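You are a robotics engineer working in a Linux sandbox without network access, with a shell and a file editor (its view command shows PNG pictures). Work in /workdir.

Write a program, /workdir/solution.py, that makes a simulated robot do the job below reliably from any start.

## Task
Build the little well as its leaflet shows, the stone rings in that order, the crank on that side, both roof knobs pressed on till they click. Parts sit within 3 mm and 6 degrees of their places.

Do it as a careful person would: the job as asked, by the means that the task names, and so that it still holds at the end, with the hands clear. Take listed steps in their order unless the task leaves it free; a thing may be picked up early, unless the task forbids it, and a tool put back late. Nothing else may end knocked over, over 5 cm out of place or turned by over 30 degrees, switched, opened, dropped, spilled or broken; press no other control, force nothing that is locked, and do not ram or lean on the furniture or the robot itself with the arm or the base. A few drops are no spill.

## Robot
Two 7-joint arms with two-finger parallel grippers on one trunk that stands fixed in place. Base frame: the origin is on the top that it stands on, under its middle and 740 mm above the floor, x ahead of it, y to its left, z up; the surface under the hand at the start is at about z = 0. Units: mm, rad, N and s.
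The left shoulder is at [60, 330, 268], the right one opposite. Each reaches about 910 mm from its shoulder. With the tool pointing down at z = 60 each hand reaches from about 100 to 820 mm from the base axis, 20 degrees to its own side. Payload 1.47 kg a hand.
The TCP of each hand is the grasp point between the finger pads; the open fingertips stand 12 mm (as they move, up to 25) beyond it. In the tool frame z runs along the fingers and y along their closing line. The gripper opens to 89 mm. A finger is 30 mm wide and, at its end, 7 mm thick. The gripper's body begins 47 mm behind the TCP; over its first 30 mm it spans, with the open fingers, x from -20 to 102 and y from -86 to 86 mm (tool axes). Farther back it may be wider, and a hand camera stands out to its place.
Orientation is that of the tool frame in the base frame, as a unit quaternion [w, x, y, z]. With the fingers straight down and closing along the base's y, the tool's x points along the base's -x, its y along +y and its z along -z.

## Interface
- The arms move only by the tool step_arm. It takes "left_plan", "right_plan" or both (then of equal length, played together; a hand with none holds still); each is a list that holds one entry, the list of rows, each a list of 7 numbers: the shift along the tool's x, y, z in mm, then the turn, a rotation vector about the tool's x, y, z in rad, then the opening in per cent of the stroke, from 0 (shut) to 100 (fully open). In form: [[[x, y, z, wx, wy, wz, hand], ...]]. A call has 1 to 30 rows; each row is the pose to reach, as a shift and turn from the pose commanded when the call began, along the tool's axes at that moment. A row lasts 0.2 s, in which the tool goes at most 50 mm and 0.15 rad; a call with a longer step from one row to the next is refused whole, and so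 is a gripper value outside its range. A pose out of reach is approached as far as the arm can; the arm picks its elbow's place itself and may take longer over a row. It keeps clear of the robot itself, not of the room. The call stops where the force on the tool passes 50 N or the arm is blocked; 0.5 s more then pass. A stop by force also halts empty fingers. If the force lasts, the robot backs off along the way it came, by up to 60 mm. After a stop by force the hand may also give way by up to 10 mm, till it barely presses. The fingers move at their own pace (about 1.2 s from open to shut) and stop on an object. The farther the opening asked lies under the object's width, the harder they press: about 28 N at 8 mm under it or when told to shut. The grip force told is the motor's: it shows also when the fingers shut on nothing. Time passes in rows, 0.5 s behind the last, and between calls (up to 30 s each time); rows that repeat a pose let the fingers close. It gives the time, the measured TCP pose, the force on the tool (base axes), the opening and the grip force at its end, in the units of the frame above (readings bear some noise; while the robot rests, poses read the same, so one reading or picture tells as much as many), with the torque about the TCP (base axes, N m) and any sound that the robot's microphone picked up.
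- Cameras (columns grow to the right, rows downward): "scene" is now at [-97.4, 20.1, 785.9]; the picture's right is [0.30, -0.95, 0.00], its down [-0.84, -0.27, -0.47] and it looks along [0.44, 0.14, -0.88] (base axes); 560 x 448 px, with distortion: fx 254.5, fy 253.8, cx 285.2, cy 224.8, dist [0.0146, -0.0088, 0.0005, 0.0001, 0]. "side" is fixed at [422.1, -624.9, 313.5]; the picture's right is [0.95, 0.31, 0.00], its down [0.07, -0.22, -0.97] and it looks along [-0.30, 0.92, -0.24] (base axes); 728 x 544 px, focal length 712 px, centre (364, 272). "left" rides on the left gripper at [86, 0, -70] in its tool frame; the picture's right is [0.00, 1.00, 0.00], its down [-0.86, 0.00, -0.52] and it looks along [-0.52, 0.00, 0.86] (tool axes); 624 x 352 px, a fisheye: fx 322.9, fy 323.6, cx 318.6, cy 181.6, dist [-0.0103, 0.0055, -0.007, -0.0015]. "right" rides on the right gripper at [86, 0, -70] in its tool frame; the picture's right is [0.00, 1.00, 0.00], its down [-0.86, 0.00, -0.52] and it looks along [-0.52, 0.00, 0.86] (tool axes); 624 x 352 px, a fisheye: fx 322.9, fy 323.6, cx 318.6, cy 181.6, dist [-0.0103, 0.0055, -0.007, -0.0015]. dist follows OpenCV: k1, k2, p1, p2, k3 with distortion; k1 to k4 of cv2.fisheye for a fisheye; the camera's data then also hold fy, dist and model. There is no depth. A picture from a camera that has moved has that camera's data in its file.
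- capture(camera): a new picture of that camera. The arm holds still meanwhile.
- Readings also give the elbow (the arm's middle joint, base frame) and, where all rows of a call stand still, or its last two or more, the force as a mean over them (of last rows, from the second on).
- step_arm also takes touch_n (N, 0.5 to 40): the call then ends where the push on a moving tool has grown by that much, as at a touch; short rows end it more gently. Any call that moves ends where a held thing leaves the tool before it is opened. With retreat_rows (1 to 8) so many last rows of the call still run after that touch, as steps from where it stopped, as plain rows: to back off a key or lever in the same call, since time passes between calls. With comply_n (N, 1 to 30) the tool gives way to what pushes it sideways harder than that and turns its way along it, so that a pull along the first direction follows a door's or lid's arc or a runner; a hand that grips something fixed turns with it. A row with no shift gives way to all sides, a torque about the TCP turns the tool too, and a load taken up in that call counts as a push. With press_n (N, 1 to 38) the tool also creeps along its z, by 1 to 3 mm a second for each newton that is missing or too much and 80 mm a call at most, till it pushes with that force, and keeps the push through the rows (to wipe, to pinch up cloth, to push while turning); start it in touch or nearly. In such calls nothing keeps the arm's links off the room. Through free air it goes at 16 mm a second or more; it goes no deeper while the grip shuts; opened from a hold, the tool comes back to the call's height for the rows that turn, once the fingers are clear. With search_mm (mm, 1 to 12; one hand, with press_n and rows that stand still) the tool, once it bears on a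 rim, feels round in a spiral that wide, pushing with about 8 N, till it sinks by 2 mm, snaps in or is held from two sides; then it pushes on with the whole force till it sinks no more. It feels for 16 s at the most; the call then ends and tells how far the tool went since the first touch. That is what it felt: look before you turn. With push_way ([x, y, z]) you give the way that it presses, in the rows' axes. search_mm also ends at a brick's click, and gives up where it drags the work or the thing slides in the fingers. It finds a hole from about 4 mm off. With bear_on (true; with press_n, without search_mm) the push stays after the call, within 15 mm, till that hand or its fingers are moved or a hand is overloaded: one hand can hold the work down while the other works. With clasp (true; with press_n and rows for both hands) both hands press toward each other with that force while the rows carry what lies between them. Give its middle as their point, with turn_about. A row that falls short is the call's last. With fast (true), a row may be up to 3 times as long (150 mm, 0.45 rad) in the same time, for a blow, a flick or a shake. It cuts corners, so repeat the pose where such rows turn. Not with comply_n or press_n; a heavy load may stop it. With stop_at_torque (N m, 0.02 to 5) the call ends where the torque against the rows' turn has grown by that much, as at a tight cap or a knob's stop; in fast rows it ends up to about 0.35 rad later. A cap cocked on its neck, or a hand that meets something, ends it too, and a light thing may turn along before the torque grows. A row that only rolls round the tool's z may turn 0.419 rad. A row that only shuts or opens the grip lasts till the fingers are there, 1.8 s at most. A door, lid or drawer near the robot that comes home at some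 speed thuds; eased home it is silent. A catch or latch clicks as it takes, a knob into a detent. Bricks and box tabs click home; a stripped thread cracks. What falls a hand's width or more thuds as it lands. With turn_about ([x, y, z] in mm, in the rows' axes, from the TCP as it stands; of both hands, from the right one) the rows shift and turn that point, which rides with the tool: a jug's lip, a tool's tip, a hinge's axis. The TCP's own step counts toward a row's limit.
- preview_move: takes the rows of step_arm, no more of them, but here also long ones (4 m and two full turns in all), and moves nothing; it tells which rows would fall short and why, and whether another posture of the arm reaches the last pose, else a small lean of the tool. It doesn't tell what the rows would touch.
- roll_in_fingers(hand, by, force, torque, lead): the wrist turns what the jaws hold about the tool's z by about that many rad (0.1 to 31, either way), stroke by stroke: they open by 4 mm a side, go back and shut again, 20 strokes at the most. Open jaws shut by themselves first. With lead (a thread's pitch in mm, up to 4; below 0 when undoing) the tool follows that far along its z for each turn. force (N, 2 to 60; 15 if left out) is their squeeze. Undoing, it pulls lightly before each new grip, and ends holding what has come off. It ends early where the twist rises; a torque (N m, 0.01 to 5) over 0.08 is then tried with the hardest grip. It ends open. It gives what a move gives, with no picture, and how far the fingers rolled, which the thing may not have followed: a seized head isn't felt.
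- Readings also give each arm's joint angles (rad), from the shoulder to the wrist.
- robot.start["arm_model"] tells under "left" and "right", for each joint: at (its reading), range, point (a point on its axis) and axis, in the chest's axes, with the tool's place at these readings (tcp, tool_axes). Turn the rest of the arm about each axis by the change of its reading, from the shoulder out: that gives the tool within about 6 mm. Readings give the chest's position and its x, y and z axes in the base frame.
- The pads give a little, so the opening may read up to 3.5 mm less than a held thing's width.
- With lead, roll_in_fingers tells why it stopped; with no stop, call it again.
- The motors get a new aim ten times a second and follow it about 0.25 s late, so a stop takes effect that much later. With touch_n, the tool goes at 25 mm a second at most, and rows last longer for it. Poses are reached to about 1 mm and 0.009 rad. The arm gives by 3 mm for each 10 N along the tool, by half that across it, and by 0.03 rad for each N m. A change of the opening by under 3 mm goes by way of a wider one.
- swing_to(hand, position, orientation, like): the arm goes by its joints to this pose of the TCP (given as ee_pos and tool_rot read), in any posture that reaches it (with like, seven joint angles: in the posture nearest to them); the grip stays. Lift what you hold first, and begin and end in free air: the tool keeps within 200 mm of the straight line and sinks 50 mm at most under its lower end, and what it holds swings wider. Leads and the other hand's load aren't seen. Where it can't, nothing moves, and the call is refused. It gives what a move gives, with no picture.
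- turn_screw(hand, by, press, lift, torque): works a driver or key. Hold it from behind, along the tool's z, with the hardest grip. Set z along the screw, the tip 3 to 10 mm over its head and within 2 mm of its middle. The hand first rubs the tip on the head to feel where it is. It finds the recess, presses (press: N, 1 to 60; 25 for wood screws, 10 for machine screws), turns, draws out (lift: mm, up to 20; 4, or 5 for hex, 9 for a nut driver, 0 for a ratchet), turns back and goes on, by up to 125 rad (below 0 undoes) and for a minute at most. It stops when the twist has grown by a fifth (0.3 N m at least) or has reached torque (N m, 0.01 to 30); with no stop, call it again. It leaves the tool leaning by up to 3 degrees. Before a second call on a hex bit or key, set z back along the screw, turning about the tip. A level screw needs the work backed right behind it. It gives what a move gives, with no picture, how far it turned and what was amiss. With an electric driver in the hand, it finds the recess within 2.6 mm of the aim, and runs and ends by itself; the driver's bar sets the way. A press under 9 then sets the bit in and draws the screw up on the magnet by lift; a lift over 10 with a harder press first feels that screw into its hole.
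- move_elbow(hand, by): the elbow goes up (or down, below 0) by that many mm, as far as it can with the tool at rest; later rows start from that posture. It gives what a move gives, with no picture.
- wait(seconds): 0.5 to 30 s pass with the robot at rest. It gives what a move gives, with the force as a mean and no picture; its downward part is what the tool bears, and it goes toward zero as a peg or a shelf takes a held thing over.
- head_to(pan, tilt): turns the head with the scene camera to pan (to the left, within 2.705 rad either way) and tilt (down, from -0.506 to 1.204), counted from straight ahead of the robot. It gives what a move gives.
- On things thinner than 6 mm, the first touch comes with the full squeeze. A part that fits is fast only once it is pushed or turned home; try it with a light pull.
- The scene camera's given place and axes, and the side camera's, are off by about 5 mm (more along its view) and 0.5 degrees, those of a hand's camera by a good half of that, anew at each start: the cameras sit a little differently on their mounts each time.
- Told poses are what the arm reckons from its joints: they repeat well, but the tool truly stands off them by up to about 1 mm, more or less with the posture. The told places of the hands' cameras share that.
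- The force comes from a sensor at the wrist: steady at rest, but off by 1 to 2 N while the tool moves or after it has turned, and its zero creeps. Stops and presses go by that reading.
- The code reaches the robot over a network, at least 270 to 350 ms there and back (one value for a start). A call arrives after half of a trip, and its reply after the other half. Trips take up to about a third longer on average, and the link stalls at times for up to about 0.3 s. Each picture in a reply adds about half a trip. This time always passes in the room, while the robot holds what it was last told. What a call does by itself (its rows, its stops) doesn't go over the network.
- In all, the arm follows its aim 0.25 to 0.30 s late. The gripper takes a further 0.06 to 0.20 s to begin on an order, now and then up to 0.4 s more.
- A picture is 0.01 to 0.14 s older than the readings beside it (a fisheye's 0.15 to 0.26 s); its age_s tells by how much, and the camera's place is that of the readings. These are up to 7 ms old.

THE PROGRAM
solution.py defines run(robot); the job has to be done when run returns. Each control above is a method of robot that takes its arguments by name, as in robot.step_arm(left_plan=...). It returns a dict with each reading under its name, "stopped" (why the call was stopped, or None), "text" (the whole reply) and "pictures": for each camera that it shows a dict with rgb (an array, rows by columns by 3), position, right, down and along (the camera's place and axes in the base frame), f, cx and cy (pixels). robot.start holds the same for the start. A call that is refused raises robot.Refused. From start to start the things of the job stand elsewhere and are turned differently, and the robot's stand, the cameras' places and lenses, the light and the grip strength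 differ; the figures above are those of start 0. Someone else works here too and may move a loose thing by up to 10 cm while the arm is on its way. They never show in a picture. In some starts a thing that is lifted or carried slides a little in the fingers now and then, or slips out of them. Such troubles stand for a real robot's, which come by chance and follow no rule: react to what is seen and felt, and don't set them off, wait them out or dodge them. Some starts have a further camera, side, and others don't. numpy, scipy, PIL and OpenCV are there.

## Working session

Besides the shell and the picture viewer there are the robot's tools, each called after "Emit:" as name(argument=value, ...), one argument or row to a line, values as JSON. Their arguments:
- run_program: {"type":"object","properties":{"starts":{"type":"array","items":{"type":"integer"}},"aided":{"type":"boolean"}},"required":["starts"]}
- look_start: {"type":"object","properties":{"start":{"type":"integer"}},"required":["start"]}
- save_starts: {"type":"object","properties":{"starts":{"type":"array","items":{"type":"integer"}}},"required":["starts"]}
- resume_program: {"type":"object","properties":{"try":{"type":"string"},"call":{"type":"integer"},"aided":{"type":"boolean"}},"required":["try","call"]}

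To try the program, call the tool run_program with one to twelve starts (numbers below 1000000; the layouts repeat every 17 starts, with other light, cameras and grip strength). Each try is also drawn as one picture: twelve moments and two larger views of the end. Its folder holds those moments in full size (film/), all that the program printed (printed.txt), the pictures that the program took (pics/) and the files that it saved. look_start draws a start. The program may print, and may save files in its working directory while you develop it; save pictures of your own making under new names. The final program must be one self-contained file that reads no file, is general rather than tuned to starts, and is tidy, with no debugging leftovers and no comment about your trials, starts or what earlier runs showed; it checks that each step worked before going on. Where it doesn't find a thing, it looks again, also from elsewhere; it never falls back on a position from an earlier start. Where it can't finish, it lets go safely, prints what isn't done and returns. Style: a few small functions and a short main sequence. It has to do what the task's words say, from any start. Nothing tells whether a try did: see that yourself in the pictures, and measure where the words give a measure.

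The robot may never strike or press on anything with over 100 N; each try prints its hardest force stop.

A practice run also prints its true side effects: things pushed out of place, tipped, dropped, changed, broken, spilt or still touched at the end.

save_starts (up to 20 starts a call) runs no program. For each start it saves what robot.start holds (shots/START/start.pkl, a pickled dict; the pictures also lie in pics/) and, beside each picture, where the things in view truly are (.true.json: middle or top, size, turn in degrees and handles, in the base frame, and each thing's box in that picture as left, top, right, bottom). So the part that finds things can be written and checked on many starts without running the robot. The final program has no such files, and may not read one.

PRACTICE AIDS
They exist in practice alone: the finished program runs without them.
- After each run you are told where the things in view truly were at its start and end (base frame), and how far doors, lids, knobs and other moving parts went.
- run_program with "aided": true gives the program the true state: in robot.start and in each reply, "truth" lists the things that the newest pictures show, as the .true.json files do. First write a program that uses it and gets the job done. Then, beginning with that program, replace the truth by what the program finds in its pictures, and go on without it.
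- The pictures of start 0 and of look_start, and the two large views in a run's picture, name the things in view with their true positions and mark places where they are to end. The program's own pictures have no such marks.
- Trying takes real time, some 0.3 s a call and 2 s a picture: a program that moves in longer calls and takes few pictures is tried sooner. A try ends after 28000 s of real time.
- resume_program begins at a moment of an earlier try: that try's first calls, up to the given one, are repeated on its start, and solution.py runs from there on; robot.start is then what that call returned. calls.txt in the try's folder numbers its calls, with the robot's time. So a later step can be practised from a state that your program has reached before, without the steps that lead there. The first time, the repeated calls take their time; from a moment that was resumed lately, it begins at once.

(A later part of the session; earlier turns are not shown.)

```bash
cd /workdir && cat build.sh && wc -l src/*.py dev/*.py && cat src/00_head.py src/10_geometry.py src/20_parts.py
```

```text
#!/bin/bash
cd /workdir; python3 - "$@" <<'P'
import glob,sys
parts=[open(f).read().strip('\n') for f in sorted(glob.glob('src/*.py'))]+[open(f).read() for f in sys.argv[1:]]
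open('solution.py','w').write('\n\n\n'.join(parts)+'\n')
P
python3 -c "import solution"
   14 src/00_head.py
  131 src/10_geometry.py
   66 src/20_parts.py
  131 src/30_sight.py
  249 src/40_arm.py
   35 dev/armfit.py
   30 dev/cam.py
   31 dev/d1.py
   18 dev/d2.py
   78 dev/dims.py
   36 dev/kin.py
   47 dev/lib0.py
   74 dev/lib1.py
   16 dev/mont.py
   22 dev/ortho.py
   26 dev/plan.py
   16 dev/sheet.py
   11 dev/summ.py
   38 dev/t_collect.py
 1069 total
"""Builds the little well that its leaflet shows.

The hand camera is calibrated on the well's base, the leaflet is read, and each part is found by
fitting its shape to the edges in the pictures. A part is looked at again before it is gripped, in
the fingers and in its place. Lengths are in mm, angles in degrees (joints in rad), poses are 4 x 4.
"""
import itertools
from collections import namedtuple

import cv2
import numpy as np
from numpy.linalg import inv, norm
from scipy.optimize import least_squares
from scipy.spatial.transform import Rotation
# ---------------------------------------------------------------- poses and solids

def shift(x=0.0, y=0.0, z=0.0):
    pose = np.eye(4)
    pose[:3, 3] = x, y, z
    return pose


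def turn(x=0.0, y=0.0, z=0.0):
    """The pose turned by a rotation vector in degrees."""
    pose = np.eye(4)
    pose[:3, :3] = cv2.Rodrigues(np.radians([x, y, z], dtype=float))[0]
    return pose


def twist(six):
    return shift(*six[:3]) @ turn(*six[3:])


def untwist(pose):
    return np.r_[pose[:3, 3], Rotation.from_matrix(pose[:3, :3]).as_rotvec(degrees=True)]


def moved(pose, points):
    return np.asarray(points, float) @ pose[:3, :3].T + pose[:3, 3]


def spot(pose):
    return pose[:3, 3]


def heading(pose):
    return np.degrees(np.arctan2(pose[1, 0], pose[0, 0]))


def unit(vectors):
    return vectors / (norm(vectors, axis=-1, keepdims=True) + 1e-9)


def grid(*axes):
    return np.stack(np.meshgrid(*axes, indexing="ij"), -1)


Solid = namedtuple("Solid", "kind pose half colour")  # a flat one is only an outline, as of a hole


def box(x, y, z, colour=None, pose=np.eye(4)):
    """A block given by its ranges along x, y and z."""
    ends = np.array([x, y, z], float)
    return Solid("box", pose @ shift(*ends.mean(1)), np.ptp(ends, axis=1) / 2, colour)


def rod(radius, z, colour=None, pose=np.eye(4)):
    return Solid("rod", pose @ shift(z=np.mean(z)), np.array([radius, radius, np.ptp(z) / 2]), colour)


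def ball(radius, z, colour=None):
    return Solid("ball", shift(z=z), np.full(3, float(radius)), colour)


def placed(pose, solids):
    return [solid._replace(pose=pose @ solid.pose) for solid in solids]


def local(solid, points):
    return (points - solid.pose[:3, 3]) @ solid.pose[:3, :3]


def distance(solids, points):
    """How far each point is from the nearest solid; below zero inside."""
    nearest = np.full(points.shape[:-1], 1e4)
    for solid in solids:
        p = np.abs(local(solid, points))
        if solid.kind == "ball":
            over = norm(p, axis=-1, keepdims=True) - solid.half[0]
        elif solid.kind == "rod":
            over = np.stack([norm(p[..., :2], axis=-1), p[..., 2]], -1) - solid.half[1:]
        else:
            over = p - solid.half
        nearest = np.minimum(nearest, norm(np.maximum(over, 0), axis=-1) + np.minimum(over.max(-1), 0))
    return nearest


def hidden(solids, points, eye, swell=-0.25):
    """Which points the solids hide from the eye."""
    result = np.zeros(len(points), bool)
    for solid in solids:
        if solid.half[2] == 0:
            continue
        p, half = local(solid, points), solid.half + swell
        d = local(solid, eye) - p + 1e-9
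        ends = np.stack([(-half - p) / d, (half - p) / d])
        first, last = np.maximum(ends.min(0).max(1), 0), np.minimum(ends.max(0).min(1), 1)
        if solid.kind != "box":
            n = 2 if solid.kind == "rod" else 3
            a, b = (d[:, :n] ** 2).sum(1), (p * d)[:, :n].sum(1)
            root = np.sqrt(np.maximum(b * b - a * ((p[:, :n] ** 2).sum(1) - half[0] ** 2), 0))
            first, last = np.maximum(first, (-b - root) / a), np.minimum(last, (-b + root) / a)
        result |= first < last
    return result


def curves(solid, eye, step):
    """The edges and contours of a solid as seen from the eye: runs of points in its own frame."""
    def line(a, b):
        return np.linspace(a, b, int(norm(np.subtract(a, b)) / step) + 3)

    def circle(middle, u, v):
        t = np.linspace(0, 2 * np.pi, int(2 * np.pi * norm(u) / step) + 9)[:, None]
        return middle + np.cos(t) * u + np.sin(t) * v

    r, _, h = solid.half
    if solid.kind == "ball":
        u = unit(np.cross(eye, [0.6, 0.8, 0.001]))
        return [circle(0, r * u, r * unit(np.cross(eye, u)))]
    levels = {h, -h}
    if solid.kind == "box":
        corners = list(itertools.product((r, -r), (solid.half[1], -solid.half[1]), levels))
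        return [line(a, b) for a, b in itertools.combinations(corners, 2) if np.not_equal(a, b).sum() == 1]
    runs = [circle([0, 0, z], np.array([r, 0, 0]), np.array([0, r, 0])) for z in levels]
    if h and norm(eye[:2]) > r:
        for t in np.arctan2(eye[1], eye[0]) + np.array([1, -1]) * np.arccos(r / norm(eye[:2])):
            runs.append(line([r * np.cos(t), r * np.sin(t), -h], [r * np.cos(t), r * np.sin(t), h]))
    return runs


def outline(solids, eye, step):
    """Points along all edges and contours, with the way each runs."""
    runs = [moved(solid.pose, run) for solid in solids for run in curves(solid, local(solid, eye), step)]
    return (np.concatenate([(run[1:] + run[:-1]) / 2 for run in runs]),
            unit(np.concatenate([run[1:] - run[:-1] for run in runs])))
# ---------------------------------------------------------------- the kit and the robot as solids

def square(half, z, colour=None, pose=np.eye(4)):
    return box((-half, half), (-half, half), z, colour, pose)


ALONG_X = turn(y=90)
SHAFT, SEAT = shift(0, 8), shift(-44.7, -32.3)
SOCKETS = [shift(-52, 20), shift(52, 20)]
NESTS = [shift(-30, 0, 5), shift(30, 0, 5)]
SHAPES = {
    "base": [box((-78, 78), (-56, 56), (0, 12), "green"),
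             rod(18.2, (12, 60), "slate", SHAFT), rod(15.2, (60, 60), pose=SHAFT),
             rod(14.4, (12, 19.4), pose=SEAT), rod(11.3, (19.4, 19.4), pose=SEAT),
             *(square(10.4, (12, 32), "wood", socket) for socket in SOCKETS),
             *(square(6.4, (32, 32), pose=socket) for socket in SOCKETS)],
    "grey": [rod(26.4, (0, 12), "stone"), rod(19.1, (12, 12))],
    "cream": [rod(26.4, (0, 12), "stone"), rod(19.1, (12, 12))],
    "red": [rod(28.4, (0, 12), "red"), rod(19.1, (12, 12))],
    "pail": [rod(10, (0, 22.3), "stone"), rod(8.4, (22.3, 22.3))],
    "block": [box((-50, 50), (-18, 18), (0, 5), "wood"), *(square(17, (0, 18), "wood", nest) for nest in NESTS)],
    "post": [square(6, (0, 112), "wood"), rod(2.9, (112, 157), "wood"),
             box((-4.2, 4.2), (-18, -6), (72.5, 76.5), "wood"), box((-4.2, 4.2), (-18, -15.5), (76.5, 86), "wood")],
    "windlass": [rod(7.8, (-44.5, 44.5), "wood", ALONG_X), rod(2.9, (-59, 69), "wood", ALONG_X),
                 rod(8.8, (-13, 13), pose=ALONG_X), box((64.6, 67.6), (0, 20), (-2, 2), "wood"),
                 rod(2.5, (66, 82.4), "wood", shift(y=18) @ ALONG_X)],
    "beam": [box((-64, 64), (-8, 8), (0, 10), "wood"), *(rod(4.15, (10, 10), pose=shift(x)) for x in (-52, 52))],
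    "roof": [box((-70, 70), (-7, 7), (22, 37), "slate"), *(rod(4.15, (37, 37), pose=shift(x)) for x in (-52, 52)),
             *(box((-70, 70), (0, 42), (-3, 0), "slate", turn(z=way) @ shift(0, 7, 27) @ turn(x=-35.5))
               for way in (0, 180))],
    "knob": [rod(6.7, (0, 6.5), "brass"), ball(7.3, 10.5, "brass")],
}

# The arm stretched upward, from its foot with y outward: link, the ends of a capsule and its radius.
LINKS = [(1, (0, 0, 170), (0, 10, 267), 50), (2, (0, -70, 267), (0, -70, 365), 52),
         (2, (0, 0, 365), (0, 0, 440), 48), (3, (0, 0, 440), (40, -10, 560), 52),
         (4, (52, 75, 560), (-15, 75, 660), 48), (4, (-25, 0, 660), (-25, 0, 740), 45),
         (5, (-25, 0, 800), (-25, -55, 903), 40), (6, (-25, 10, 903), (-101, 0, 903), 44),
         (6, (-101, 0, 940), (-101, 0, 1010), 43)]
HEAD_POLE = [rod(47, (0, 80)), box((-95, 70), (-27, 27), (80, 104)),
             rod(20, (0, 800), pose=shift(-2, 0, 104) @ turn(y=-14.3))]
DOWN = turn(y=180)
FULLY_OPEN = 88.8


def fingertip(opening):
    """How far the fingertips stand beyond the TCP."""
    return np.sqrt(55 ** 2 - (opening / 2 - 8.9) ** 2) - 30


def fingers(opening):
    tip, gap = fingertip(opening), opening / 2
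    return [solid for side in (np.eye(4), turn(z=180)) for solid in placed(side, [
        box((-15, 15), (gap, gap + 7), (tip - 9, tip)), box((-15, 15), (gap, gap + 13), (-70, tip - 8)),
        box((-15, 15), (gap, gap + 45), (-80, tip - 45))])]


def hand_spheres(opening):
    """The gripper with its camera as rows of x, y, z and radius in the tool frame."""
    tip, gap = fingertip(opening), opening / 2
    finger = [(x, gap + 3.5, tip - 3.5, 3.5) for x in (-11, -4, 4, 11)]
    finger += [(x, gap + 6.5, tip - back, 6.5) for x in (-9, 0, 9) for back in (14, 24, 34, 44)]
    finger += [(x, gap + 20, tip - 55, 10) for x in (-6, 6)]
    finger += [(x, 42 + 0.41 * opening, -45 - 0.29 * opening, 11) for x in (-5, 5)]
    finger += [(0, 30, -74, 26), (0, 28, -105, 32), (0, 8, -74, 26), (-47, 8, -92, 18), (88, 4, -80, 21)]
    return np.vstack([finger, np.multiply(finger, (1, -1, 1, 1)), [(60, 0, -104, 10), (0, 0, -135, 43)]])
```

```bash
cd /workdir && cat src/30_sight.py src/40_arm.py
```

```text
# ---------------------------------------------------------------- pictures and fitting shapes to them

class View:
    """A picture with its camera. One from a hand also knows the arm, the tool's pose and the fingers."""

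    def __init__(self, picture, arm=None):
        self.told = np.eye(4)
        self.told[:3] = np.column_stack([picture[key] for key in ("right", "down", "along", "position")])
        self.focus = np.array([picture["f"], picture.get("fy") or picture["f"]])
        self.middle = np.array([picture["cx"], picture["cy"]])
        self.fisheye = picture.get("model") == "fisheye"
        bend = picture.get("dist")
        self.bend = np.r_[1, [] if bend is None else bend[:4 if self.fisheye else 2]][::-1]
        self.arm = arm
        self.tool = arm.pose if arm else None
        self.fingers = placed(arm.pose, fingers(arm.opening)) if arm else []
        self.rgb = cv2.GaussianBlur(picture["rgb"].astype(np.float32), (0, 0), 0.7)
        level = cv2.GaussianBlur(self.rgb, (0, 0), 4) + 0.15 * np.median(self.rgb)
        self.slopes = [cv2.Sobel(self.rgb, -1, dx, 1 - dx, scale=1 / 8) / level for dx in (1, 0)]
        self.noise = float(np.median(norm(self.slopes[0], axis=-1)))

    @property
    def camera(self):
        return self.told @ self.arm.mount_error if self.arm else self.told

    def project(self, points, camera=None):
        """The pixels of points; those outside the lens's field get one far outside the picture."""
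        p = moved(inv(self.camera if camera is None else camera), points)
        off = norm(p[..., :2], axis=-1) + 1e-9
        angle = np.arctan2(off, p[..., 2])
        r = angle if self.fisheye else np.tan(np.minimum(angle, 1.1))
        r = np.where(angle < 1.03, r * np.polyval(self.bend, r * r), 9)
        return p[..., :2] * (r / off)[..., None] * self.focus + self.middle

    def frames(self, pixels, rim=3):
        return ((pixels > rim) & (pixels < np.array(self.rgb.shape[1::-1]) - 1 - rim)).all(-1)

    def sees(self, points, screens=()):
        flat = points.reshape(-1, 3)
        clear = ~hidden([*self.fingers, *screens], flat, spot(self.camera), 1.0)
        return (self.frames(self.project(flat)) & clear).reshape(points.shape[:-1])


def sample(image, pixels):
    pixels = pixels.astype(np.float32)
    return cv2.remap(image, pixels[..., 0], pixels[..., 1], cv2.INTER_LINEAR, borderMode=cv2.BORDER_REPLICATE)


class Edges:
    """The visible edges of solids in one view, and the picture's edges across each of them."""
    STEP = 0.5

    def __init__(self, solids, view, screens):
        self.view, eye = view, spot(view.camera)
        points, ways = outline(solids, eye, max(1.0, norm(eye - spot(solids[0].pose)) / 120))
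        seen = view.sees(points, screens) & ~hidden(solids, points, eye) & (points[:, 2] > 1.5)
        self.share = seen.sum() / max(1, (~hidden(solids, points, eye) & (points[:, 2] > 1.5)).sum())
        self.points, self.pixels = points[seen], view.project(points[seen])
        self.along = unit(view.project(self.points + 0.2 * ways[seen]) - self.pixels)
        self.across = self.along @ [[0, 1], [-1, 0]]

    def offsets(self, motion=np.eye(4), camera=None):
        """How many pixels each edge moves across itself with this motion of the solids."""
        return ((self.view.project(moved(motion, self.points), camera) - self.pixels) * self.across).sum(1)

    def peaks(self, span):
        """Offsets across the edges, and the strength (0 to 1) of each picture edge that runs alike."""
        steps = np.arange(-np.ceil(span) - 1, np.ceil(span) + 1.1, self.STEP)
        line = self.pixels[:, None] + steps[:, None] * self.across[:, None]
        slope = np.stack([sum(sample(part, line + k * self.along[:, None]) for k in (-1.2, 0, 1.2)) / 3
                          for part in self.view.slopes], -1)
        across = norm((slope * self.across[:, None, None]).sum(-1), axis=-1)
        along = norm((slope * self.along[:, None, None]).sum(-1), axis=-1)
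        before, at, after = across[:, :-2], across[:, 1:-1], across[:, 2:]
        clean = np.maximum(at - along[:, 1:-1] - self.view.noise, 0)
        strength = (at > before) & (at >= after)
        exact = steps[1:-1] + self.STEP / 2 * (before - after) / np.minimum(before - 2 * at + after, -1e-9)
        return exact, strength * clean / (clean + self.view.noise + 0.012)

    def nearest(self, span):
        """The offset of the picture edge that belongs to each edge, and how sure that is."""
        offsets, strength = self.peaks(span)
        merit = strength * np.exp(-(offsets / span) ** 2)
        best = np.arange(len(merit)), merit.argmax(1)
        return np.clip(offsets[best], -2 * span, 2 * span), merit[best]


Fit = namedtuple("Fit", "pose score seen")


def fit(shape, pose, views, reach, screens=(), axes=None, search=True):
    """Moves a shape onto the pictures' edges, by up to reach: three shifts and turns along the axes."""
    reach = np.array(reach, float)
    free = np.flatnonzero(reach)
    pivot = shift(*spot(pose)) if axes is None else axes
    total = np.zeros(6)

    def motion(six):
        return pivot @ twist(six) @ inv(pivot)

    def look():
        every = [Edges(placed(motion(total) @ pose, shape), view, screens) for view in views]
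        every = [edges for edges in every if len(edges.points) > 5]
        back = inv(motion(total))
        return every, [np.stack([edges.offsets(motion(total + 0.1 * np.eye(6)[k]) @ back) * 10 for k in free], 1)
                       for edges in every]

    dice = np.random.default_rng(0)
    for share in (1, 0.3) if search else ():
        every, rates = look()
        if not every:
            return Fit(pose, 0.0, 0.0)
        trials = dice.uniform(-1, 1, (2000, len(free))) * reach[free] * share
        merit = 0
        for edges, rate in zip(every, rates):
            offsets = trials @ rate.T
            strength = edges.peaks(min(np.abs(offsets).max(), 40))[1]
            blur = max(0.7, 0.2 * offsets.std()) / Edges.STEP
            strength = cv2.GaussianBlur(strength, (2 * int(3 * blur) + 1, 1), blur) * 2.5 * blur
            columns = np.rint(offsets / Edges.STEP + strength.shape[1] // 2).astype(int)
            merit += np.minimum(strength, 1)[np.arange(len(rate)), columns.clip(0, strength.shape[1] - 1)].sum(1)
        total[free] += trials[np.argmax(merit)]
    for span in (2.5, 1.8, 1.2, 1.2):
        every, rates = look()
        if not every:
            return Fit(pose, 0.0, 0.0)
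        offsets, merit = np.hstack([edges.nearest(span) for edges in every])
        rate, prior = np.vstack(rates), 6 / reach[free] ** 2
        total[free] += np.linalg.solve((rate.T * merit) @ rate + np.diag(prior),
                                       rate.T @ (merit * offsets) - prior * total[free])
    return Fit(motion(total) @ pose, float(merit.mean()), float(sum(edges.share for edges in every)))
# ---------------------------------------------------------------- an arm

class Trouble(Exception):
    """A step didn't work out; it may be tried anew."""


def wrap(angle):
    return (angle + np.pi) % (2 * np.pi) - np.pi


class Arm:
    """Kinematics, clear paths and the moves of one arm. The room gives the solids to keep clear of."""

    def __init__(self, robot, name, room):
        self.robot, self.name, self.room = robot, name, room
        self.reply = robot.start
        self.grip = self.opening
        self.mount_error = np.eye(4)
        self.load = np.zeros((0, 4))
        model = robot.start["arm_model"][name]
        chest = shift(*robot.start["chest position"])
        chest[:3, :3] = np.transpose(robot.start["chest axes"])
        self.limits = np.array(model["range"])
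        self.axes, self.pivots = unit(model["axis"] @ chest[:3, :3].T), moved(chest, model["point"])
        tool = shift(*model["tcp"])
        tool[:3, :3] = np.transpose(model["tool_axes"])
        upright = self.links(-np.array(model["at"]))
        self.flange = upright[7] @ chest @ tool
        self.axes = np.array([link[:3, :3] @ axis for link, axis in zip(upright, self.axes)])
        self.pivots = np.array([moved(link, pivot) for link, pivot in zip(upright, self.pivots)])
        self.foot = self.pivots[0] * (1, 1, 0)
        outward = np.array([1, np.sign(self.foot[1]), 1])
        self.spheres = np.array([(link, *(self.foot + outward * point), radius)
                                 for link, a, b, radius in LINKS for point in np.linspace(a, b, 3)])
        self.column = [rod(64, (0, 14), pose=shift(*self.foot)), rod(50, (0, 200), pose=shift(*self.foot)),
                       box((-105, 0), (-35, 35), (0, 70), pose=shift(*self.foot))]
        self.mount = inv(self.pose) @ View(robot.start["pictures"][name]).told

    def reading(self, key):
        return np.array(self.reply[f"{self.name}_{key}"], float)

    @property
    def pose(self):
        pose = shift(*self.reading("ee_pos"))
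        pose[:3, :3] = Rotation.from_quat(np.roll(self.reading("tool_rot"), -1)).as_matrix()
        return pose

    @property
    def joints(self):
        return self.reading("joint angles")

    @property
    def opening(self):
        return float(self.reading("gripper_width"))

    def links(self, joints):
        """How each link has moved at these joint angles (of any number of postures)."""
        turns = Rotation.from_rotvec((joints[..., None] * self.axes).reshape(-1, 3)).as_matrix()
        steps = np.tile(np.eye(4), (*joints.shape, 1, 1))
        steps[..., :3, :3] = turns.reshape(*joints.shape, 3, 3)
        steps[..., :3, 3] = self.pivots - (steps[..., :3, :3] @ self.pivots[..., None])[..., 0]
        links = [np.broadcast_to(np.eye(4), (*joints.shape[:-1], 4, 4))]
        for k in range(7):
            links.append(links[-1] @ steps[..., k, :, :])
        return np.stack(links, -3)

    def tools(self, joints):
        return self.links(joints)[..., 7, :, :] @ self.flange

    def converge(self, joints, poses, rounds=14):
        """The nearest postures that reach the poses, and by how much they miss."""
        for _ in range(rounds):
            links = self.links(joints)
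            tools = links[:, 7] @ self.flange
            axes = (links[:, :7, :3, :3] @ self.axes[..., None])[..., 0]
            pivots = (links[:, :7, :3, :3] @ self.pivots[..., None])[..., 0] + links[:, :7, :3, 3]
            rates = np.concatenate([np.cross(axes, tools[:, None, :3, 3] - pivots) / 300, axes], -1)
            turns = Rotation.from_matrix(poses[:, :3, :3] @ tools[:, :3, :3].swapaxes(1, 2)).as_rotvec()
            miss = np.concatenate([(poses - tools)[:, :3, 3] / 300, turns], -1)
            step = (rates @ np.linalg.solve(rates.swapaxes(1, 2) @ rates + 1e-3 * np.eye(6), miss[..., None]))[..., 0]
            joints = joints + step / np.maximum(1, 2 * np.abs(step).max(1, keepdims=True))
        return joints, 300 * norm(miss, axis=1)

    def body(self, joints):
        """The middles of the links' spheres."""
        links = self.links(joints)[..., self.spheres[:, 0].astype(int), :, :]
        return (links[..., :3, :3] @ self.spheres[:, 1:4, None])[..., 0] + links[..., :3, 3]

    def link_room(self, joints, solids):
        """How far the arm keeps from the solids and, with the hand, from itself."""
        link, radius, body = self.spheres[:, 0], self.spheres[:, 4], self.body(joints)
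        room = (distance(solids, body[:, link > 1]) - radius[link > 1]).min(1)
        hand = hand_spheres(self.grip)
        hand, tools = hand[hand[:, 3] > 10], self.tools(joints)
        outer = np.concatenate([body[:, link > 4], hand[:, :3] @ tools[:, :3, :3].swapaxes(1, 2) + tools[:, None, :3, 3]], 1)
        sizes = np.r_[radius[link > 4], hand[:, 3]]
        apart = norm(outer[:, :, None] - body[:, None, link < 4], axis=-1) - sizes[:, None] - radius[link < 4]
        return np.minimum(room, np.minimum(apart.min((1, 2)), (distance(self.column, outer) - sizes).min(1)))

    @staticmethod
    def hand_room(tools, spheres, solids):
        """How far spheres that ride on the tool keep from the solids at each of its poses."""
        points = spheres[:, :3] @ tools[:, :3, :3].swapaxes(1, 2) + tools[:, None, :3, 3]
        return (distance(solids, points) - spheres[:, 3]).min(1)

    def postures(self, poses):
        """A good posture for each pose, and its cost: infinite where there is none."""
        poses, swivels = np.array(poses), np.array([-2, -1.4, -0.9, -0.5, -0.2, 0, 0.2, 0.5, 0.9, 1.4, 2])
        wrists = poses[:, :3, 3] - 200 * poses[:, :3, 2] - self.foot
        reach = np.clip(norm(wrists[:, :2], axis=1) / 700, 0.3, 0.9)[:, None]
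        seeds = np.zeros((len(poses), len(swivels), 7))
        seeds[..., 0], seeds[..., 2] = np.arctan2(wrists[:, 1], wrists[:, 0])[:, None] - swivels, swivels
        seeds[..., 1], seeds[..., 3], seeds[..., 5] = 2.2 * reach - 1.4, 3.6 - 2.4 * reach, 1.2
        seeds[..., ::2] *= self.axes[::2, 2]
        seeds, goals = seeds.reshape(-1, 7), np.repeat(poses, len(swivels), 0)
        twisted = self.tools(seeds)[:, :3, :3].swapaxes(1, 2) @ goals[:, :3, :3]
        seeds[:, 6] = self.axes[6, 2] * np.arctan2(twisted[:, 1, 0] - twisted[:, 0, 1], twisted[:, 0, 0] + twisted[:, 1, 1])
        joints, miss = self.converge(seeds, goals)
        joints[:, ::2] = wrap(joints[:, ::2])
        spare = np.minimum(joints - self.limits[:, 0], self.limits[:, 1] - joints)
        room = self.link_room(joints, self.room.fixed())
        cost = (np.abs(joints - self.joints) @ [2, 2, 2, 2, 1, 1, 0.6] + 2 * joints[:, 4] ** 2 + joints[:, 2] ** 2
                + 150 * (np.maximum(0.35 - spare, 0) ** 2).sum(1) + (np.maximum(55 - room, 0) / 9) ** 2)
        cost[(miss > 1) | (spare.min(1) < 0.04) | (room < 12) | (joints[:, 3] < 0.55)] = np.inf
        best = np.arange(len(poses)) * len(swivels) + cost.reshape(len(poses), -1).argmin(1)
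        return joints[best], cost[best]

    def follow(self, joints, poses):
        """The postures that the arm takes along a row of poses, and whether it can."""
        for pose in poses:
            joints, miss = self.converge(joints[-1:], pose[None], 4)
            if miss[0] > 2 or (np.abs(joints[0] - self.limits.mean(1)) > np.ptp(self.limits, axis=1) / 2 - 0.01).any():
                return False
            if self.link_room(joints, self.room.fixed())[0] < 8:
                return False
        return True

    def swing_is_clear(self, a, b):
        """Whether the joints can go straight from a to b; an end that is tight itself allows as much."""
        joints = np.linspace(a, b, int(np.abs(b - a).max() / 0.03) + 3)
        tools, solids = self.tools(joints), self.room.solids()
        hand = np.vstack([hand_spheres(self.grip), self.load])
        rooms = [self.link_room(joints, self.room.fixed()), self.hand_room(tools, hand, solids + self.column)]
        ramp = np.minimum(np.arange(len(joints)), 6)
        return all((room >= np.minimum(np.minimum(room[0] + ramp, room[-1] + ramp[::-1]) - 1.5, 14)).all() for room in rooms)

    def route(self, goal):
        """Postures that lead to the goal posture without touching anything, or None."""
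        start, ends = self.joints, self.tools(np.array([self.joints, goal]))
        if self.swing_is_clear(start, goal):
            return [goal]
        between = self.tools((start + goal) / 2)
        rises = (25, 60, 110, 170, 240)
        offers = [shift(dx, dy, dz) @ pose for dz in rises for pose in (*ends, between)
                  for dx, dy in ((0, 0), (60, -50), (-40, -70))]
        offers += [shift(*(self.foot + (300, dy, dz))) @ turn(z=yaw) @ DOWN
                   for dy in (-150, 0) for dz in (260, 380) for yaw in (90, 180, 270)]
        joints, cost = self.postures(offers)
        joints = joints[np.isfinite(cost)]
        solids = self.room.solids() + self.column
        joints = joints[self.hand_room(self.tools(joints), np.vstack([hand_spheres(self.grip), self.load]), solids) > 12]
        nodes = [start, *joints, goal]
        places = self.tools(np.array(nodes))[:, :3, 3]
        lengths = norm(np.array(nodes)[:, None] - nodes, axis=-1) + norm(places[:, None] - places, axis=-1) / 150 + 0.5
        known = {}
        for count in (1, 2, 3):
            chains = [(0, *middle, len(nodes) - 1) for middle in itertools.permutations(range(1, len(nodes) - 1), count)]
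            for chain in sorted(chains, key=lambda chain: lengths[chain[:-1], chain[1:]].sum()):
                legs = sorted(zip(chain, chain[1:]), key=lambda leg: (known.get(leg, True), leg not in known))
                for leg in legs:
                    if leg not in known and len(known) < 400:
                        known[leg] = self.swing_is_clear(nodes[leg[0]], nodes[leg[1]])
                    if not known.get(leg):
                        break
                else:
                    return [nodes[k] for k in chain[1:]]
        return None

    def call(self, control, **arguments):
        try:
            self.reply = getattr(self.robot, control)(**arguments)
        except self.robot.Refused as refusal:
            raise Trouble(f"the robot refused a move: {refusal}") from None
        return self.reply["stopped"]

    def swing(self, route):
        for joints in route:
            pose = self.tools(joints)
            quaternion = np.roll(Rotation.from_matrix(pose[:3, :3]).as_quat(), 1)
            stop = self.call("swing_to", hand=self.name, position=spot(pose).tolist(),
                             orientation=quaternion.tolist(), like=joints.tolist())
            if stop or np.abs(self.joints - joints).max() > 0.8:
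                raise Trouble(f"a swing went astray: {stop}")

    def travel(self, poses, costs=0, then=None):
        """Swings to the best of the poses that can be reached, and returns its index.

        then gives for each pose one that the tool must be able to go on to in a straight line."""
        poses = np.array(poses)
        hand = np.vstack([hand_spheres(self.grip), self.load])
        clear = np.flatnonzero(self.hand_room(poses, hand, self.room.solids() + self.column) > 3)
        if len(clear):
            joints, cost = self.postures(poses[clear])
            cost += (costs + np.zeros(len(poses)))[clear]
            routes = 0
            for k in np.argsort(cost)[:np.isfinite(cost).sum()]:
                if then is None or self.follow(joints[k:k + 1], straight(poses[clear[k]], then[clear[k]], 20)):
                    route, routes = self.route(joints[k]), routes + 1
                    if route:
                        self.swing(route)
                        return clear[k]
                    if routes == 4:
                        break
        raise Trouble("found no clear way")

    def rows(self, poses):
        return [[*untwist(inv(self.pose) @ pose)[:3].tolist(), *np.radians(untwist(inv(self.pose) @ pose)[3:]).tolist(),
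                 100 * min(self.grip / FULLY_OPEN, 1)] for pose in poses]

    def step(self, poses, **options):
        return self.call("step_arm", **{f"{self.name}_plan": [self.rows(poses)]}, **options)

    def move(self, pose, stride=30, **options):
        """Goes straight to a near pose, and returns why it was stopped, if it was."""
        return self.step(straight(self.pose, pose, stride)[:30], **options)

        self.grip = opening
        return self.step([self.pose])

    def look(self):
        self.call("capture", camera=self.name)
        return View(self.reply["pictures"][self.name], self)

    def view_poses(self, target, ways, distances):
        """Tool poses whose camera looks at the target along one of the ways, in any roll."""
        poses = []
        for way, far, roll in itertools.product(ways, distances, range(0, 360, 30)):
            camera = shift(*(target - far * way))
            camera[:3, :3] = Rotation.align_vectors([way], [[0, 0, 1]])[0].as_matrix()
            poses.append(camera @ turn(z=roll) @ inv(self.mount))
        return np.array(poses)


def straight(a, b, stride):
    """Poses from a (left out) to b, at most a stride and 7 degrees apart."""
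    six = untwist(inv(a) @ b)
    count = int(max(norm(six[:3]) / stride, norm(six[3:]) / 7)) + 1
    return [a @ twist(six * k / count) for k in range(1, count + 1)]
```

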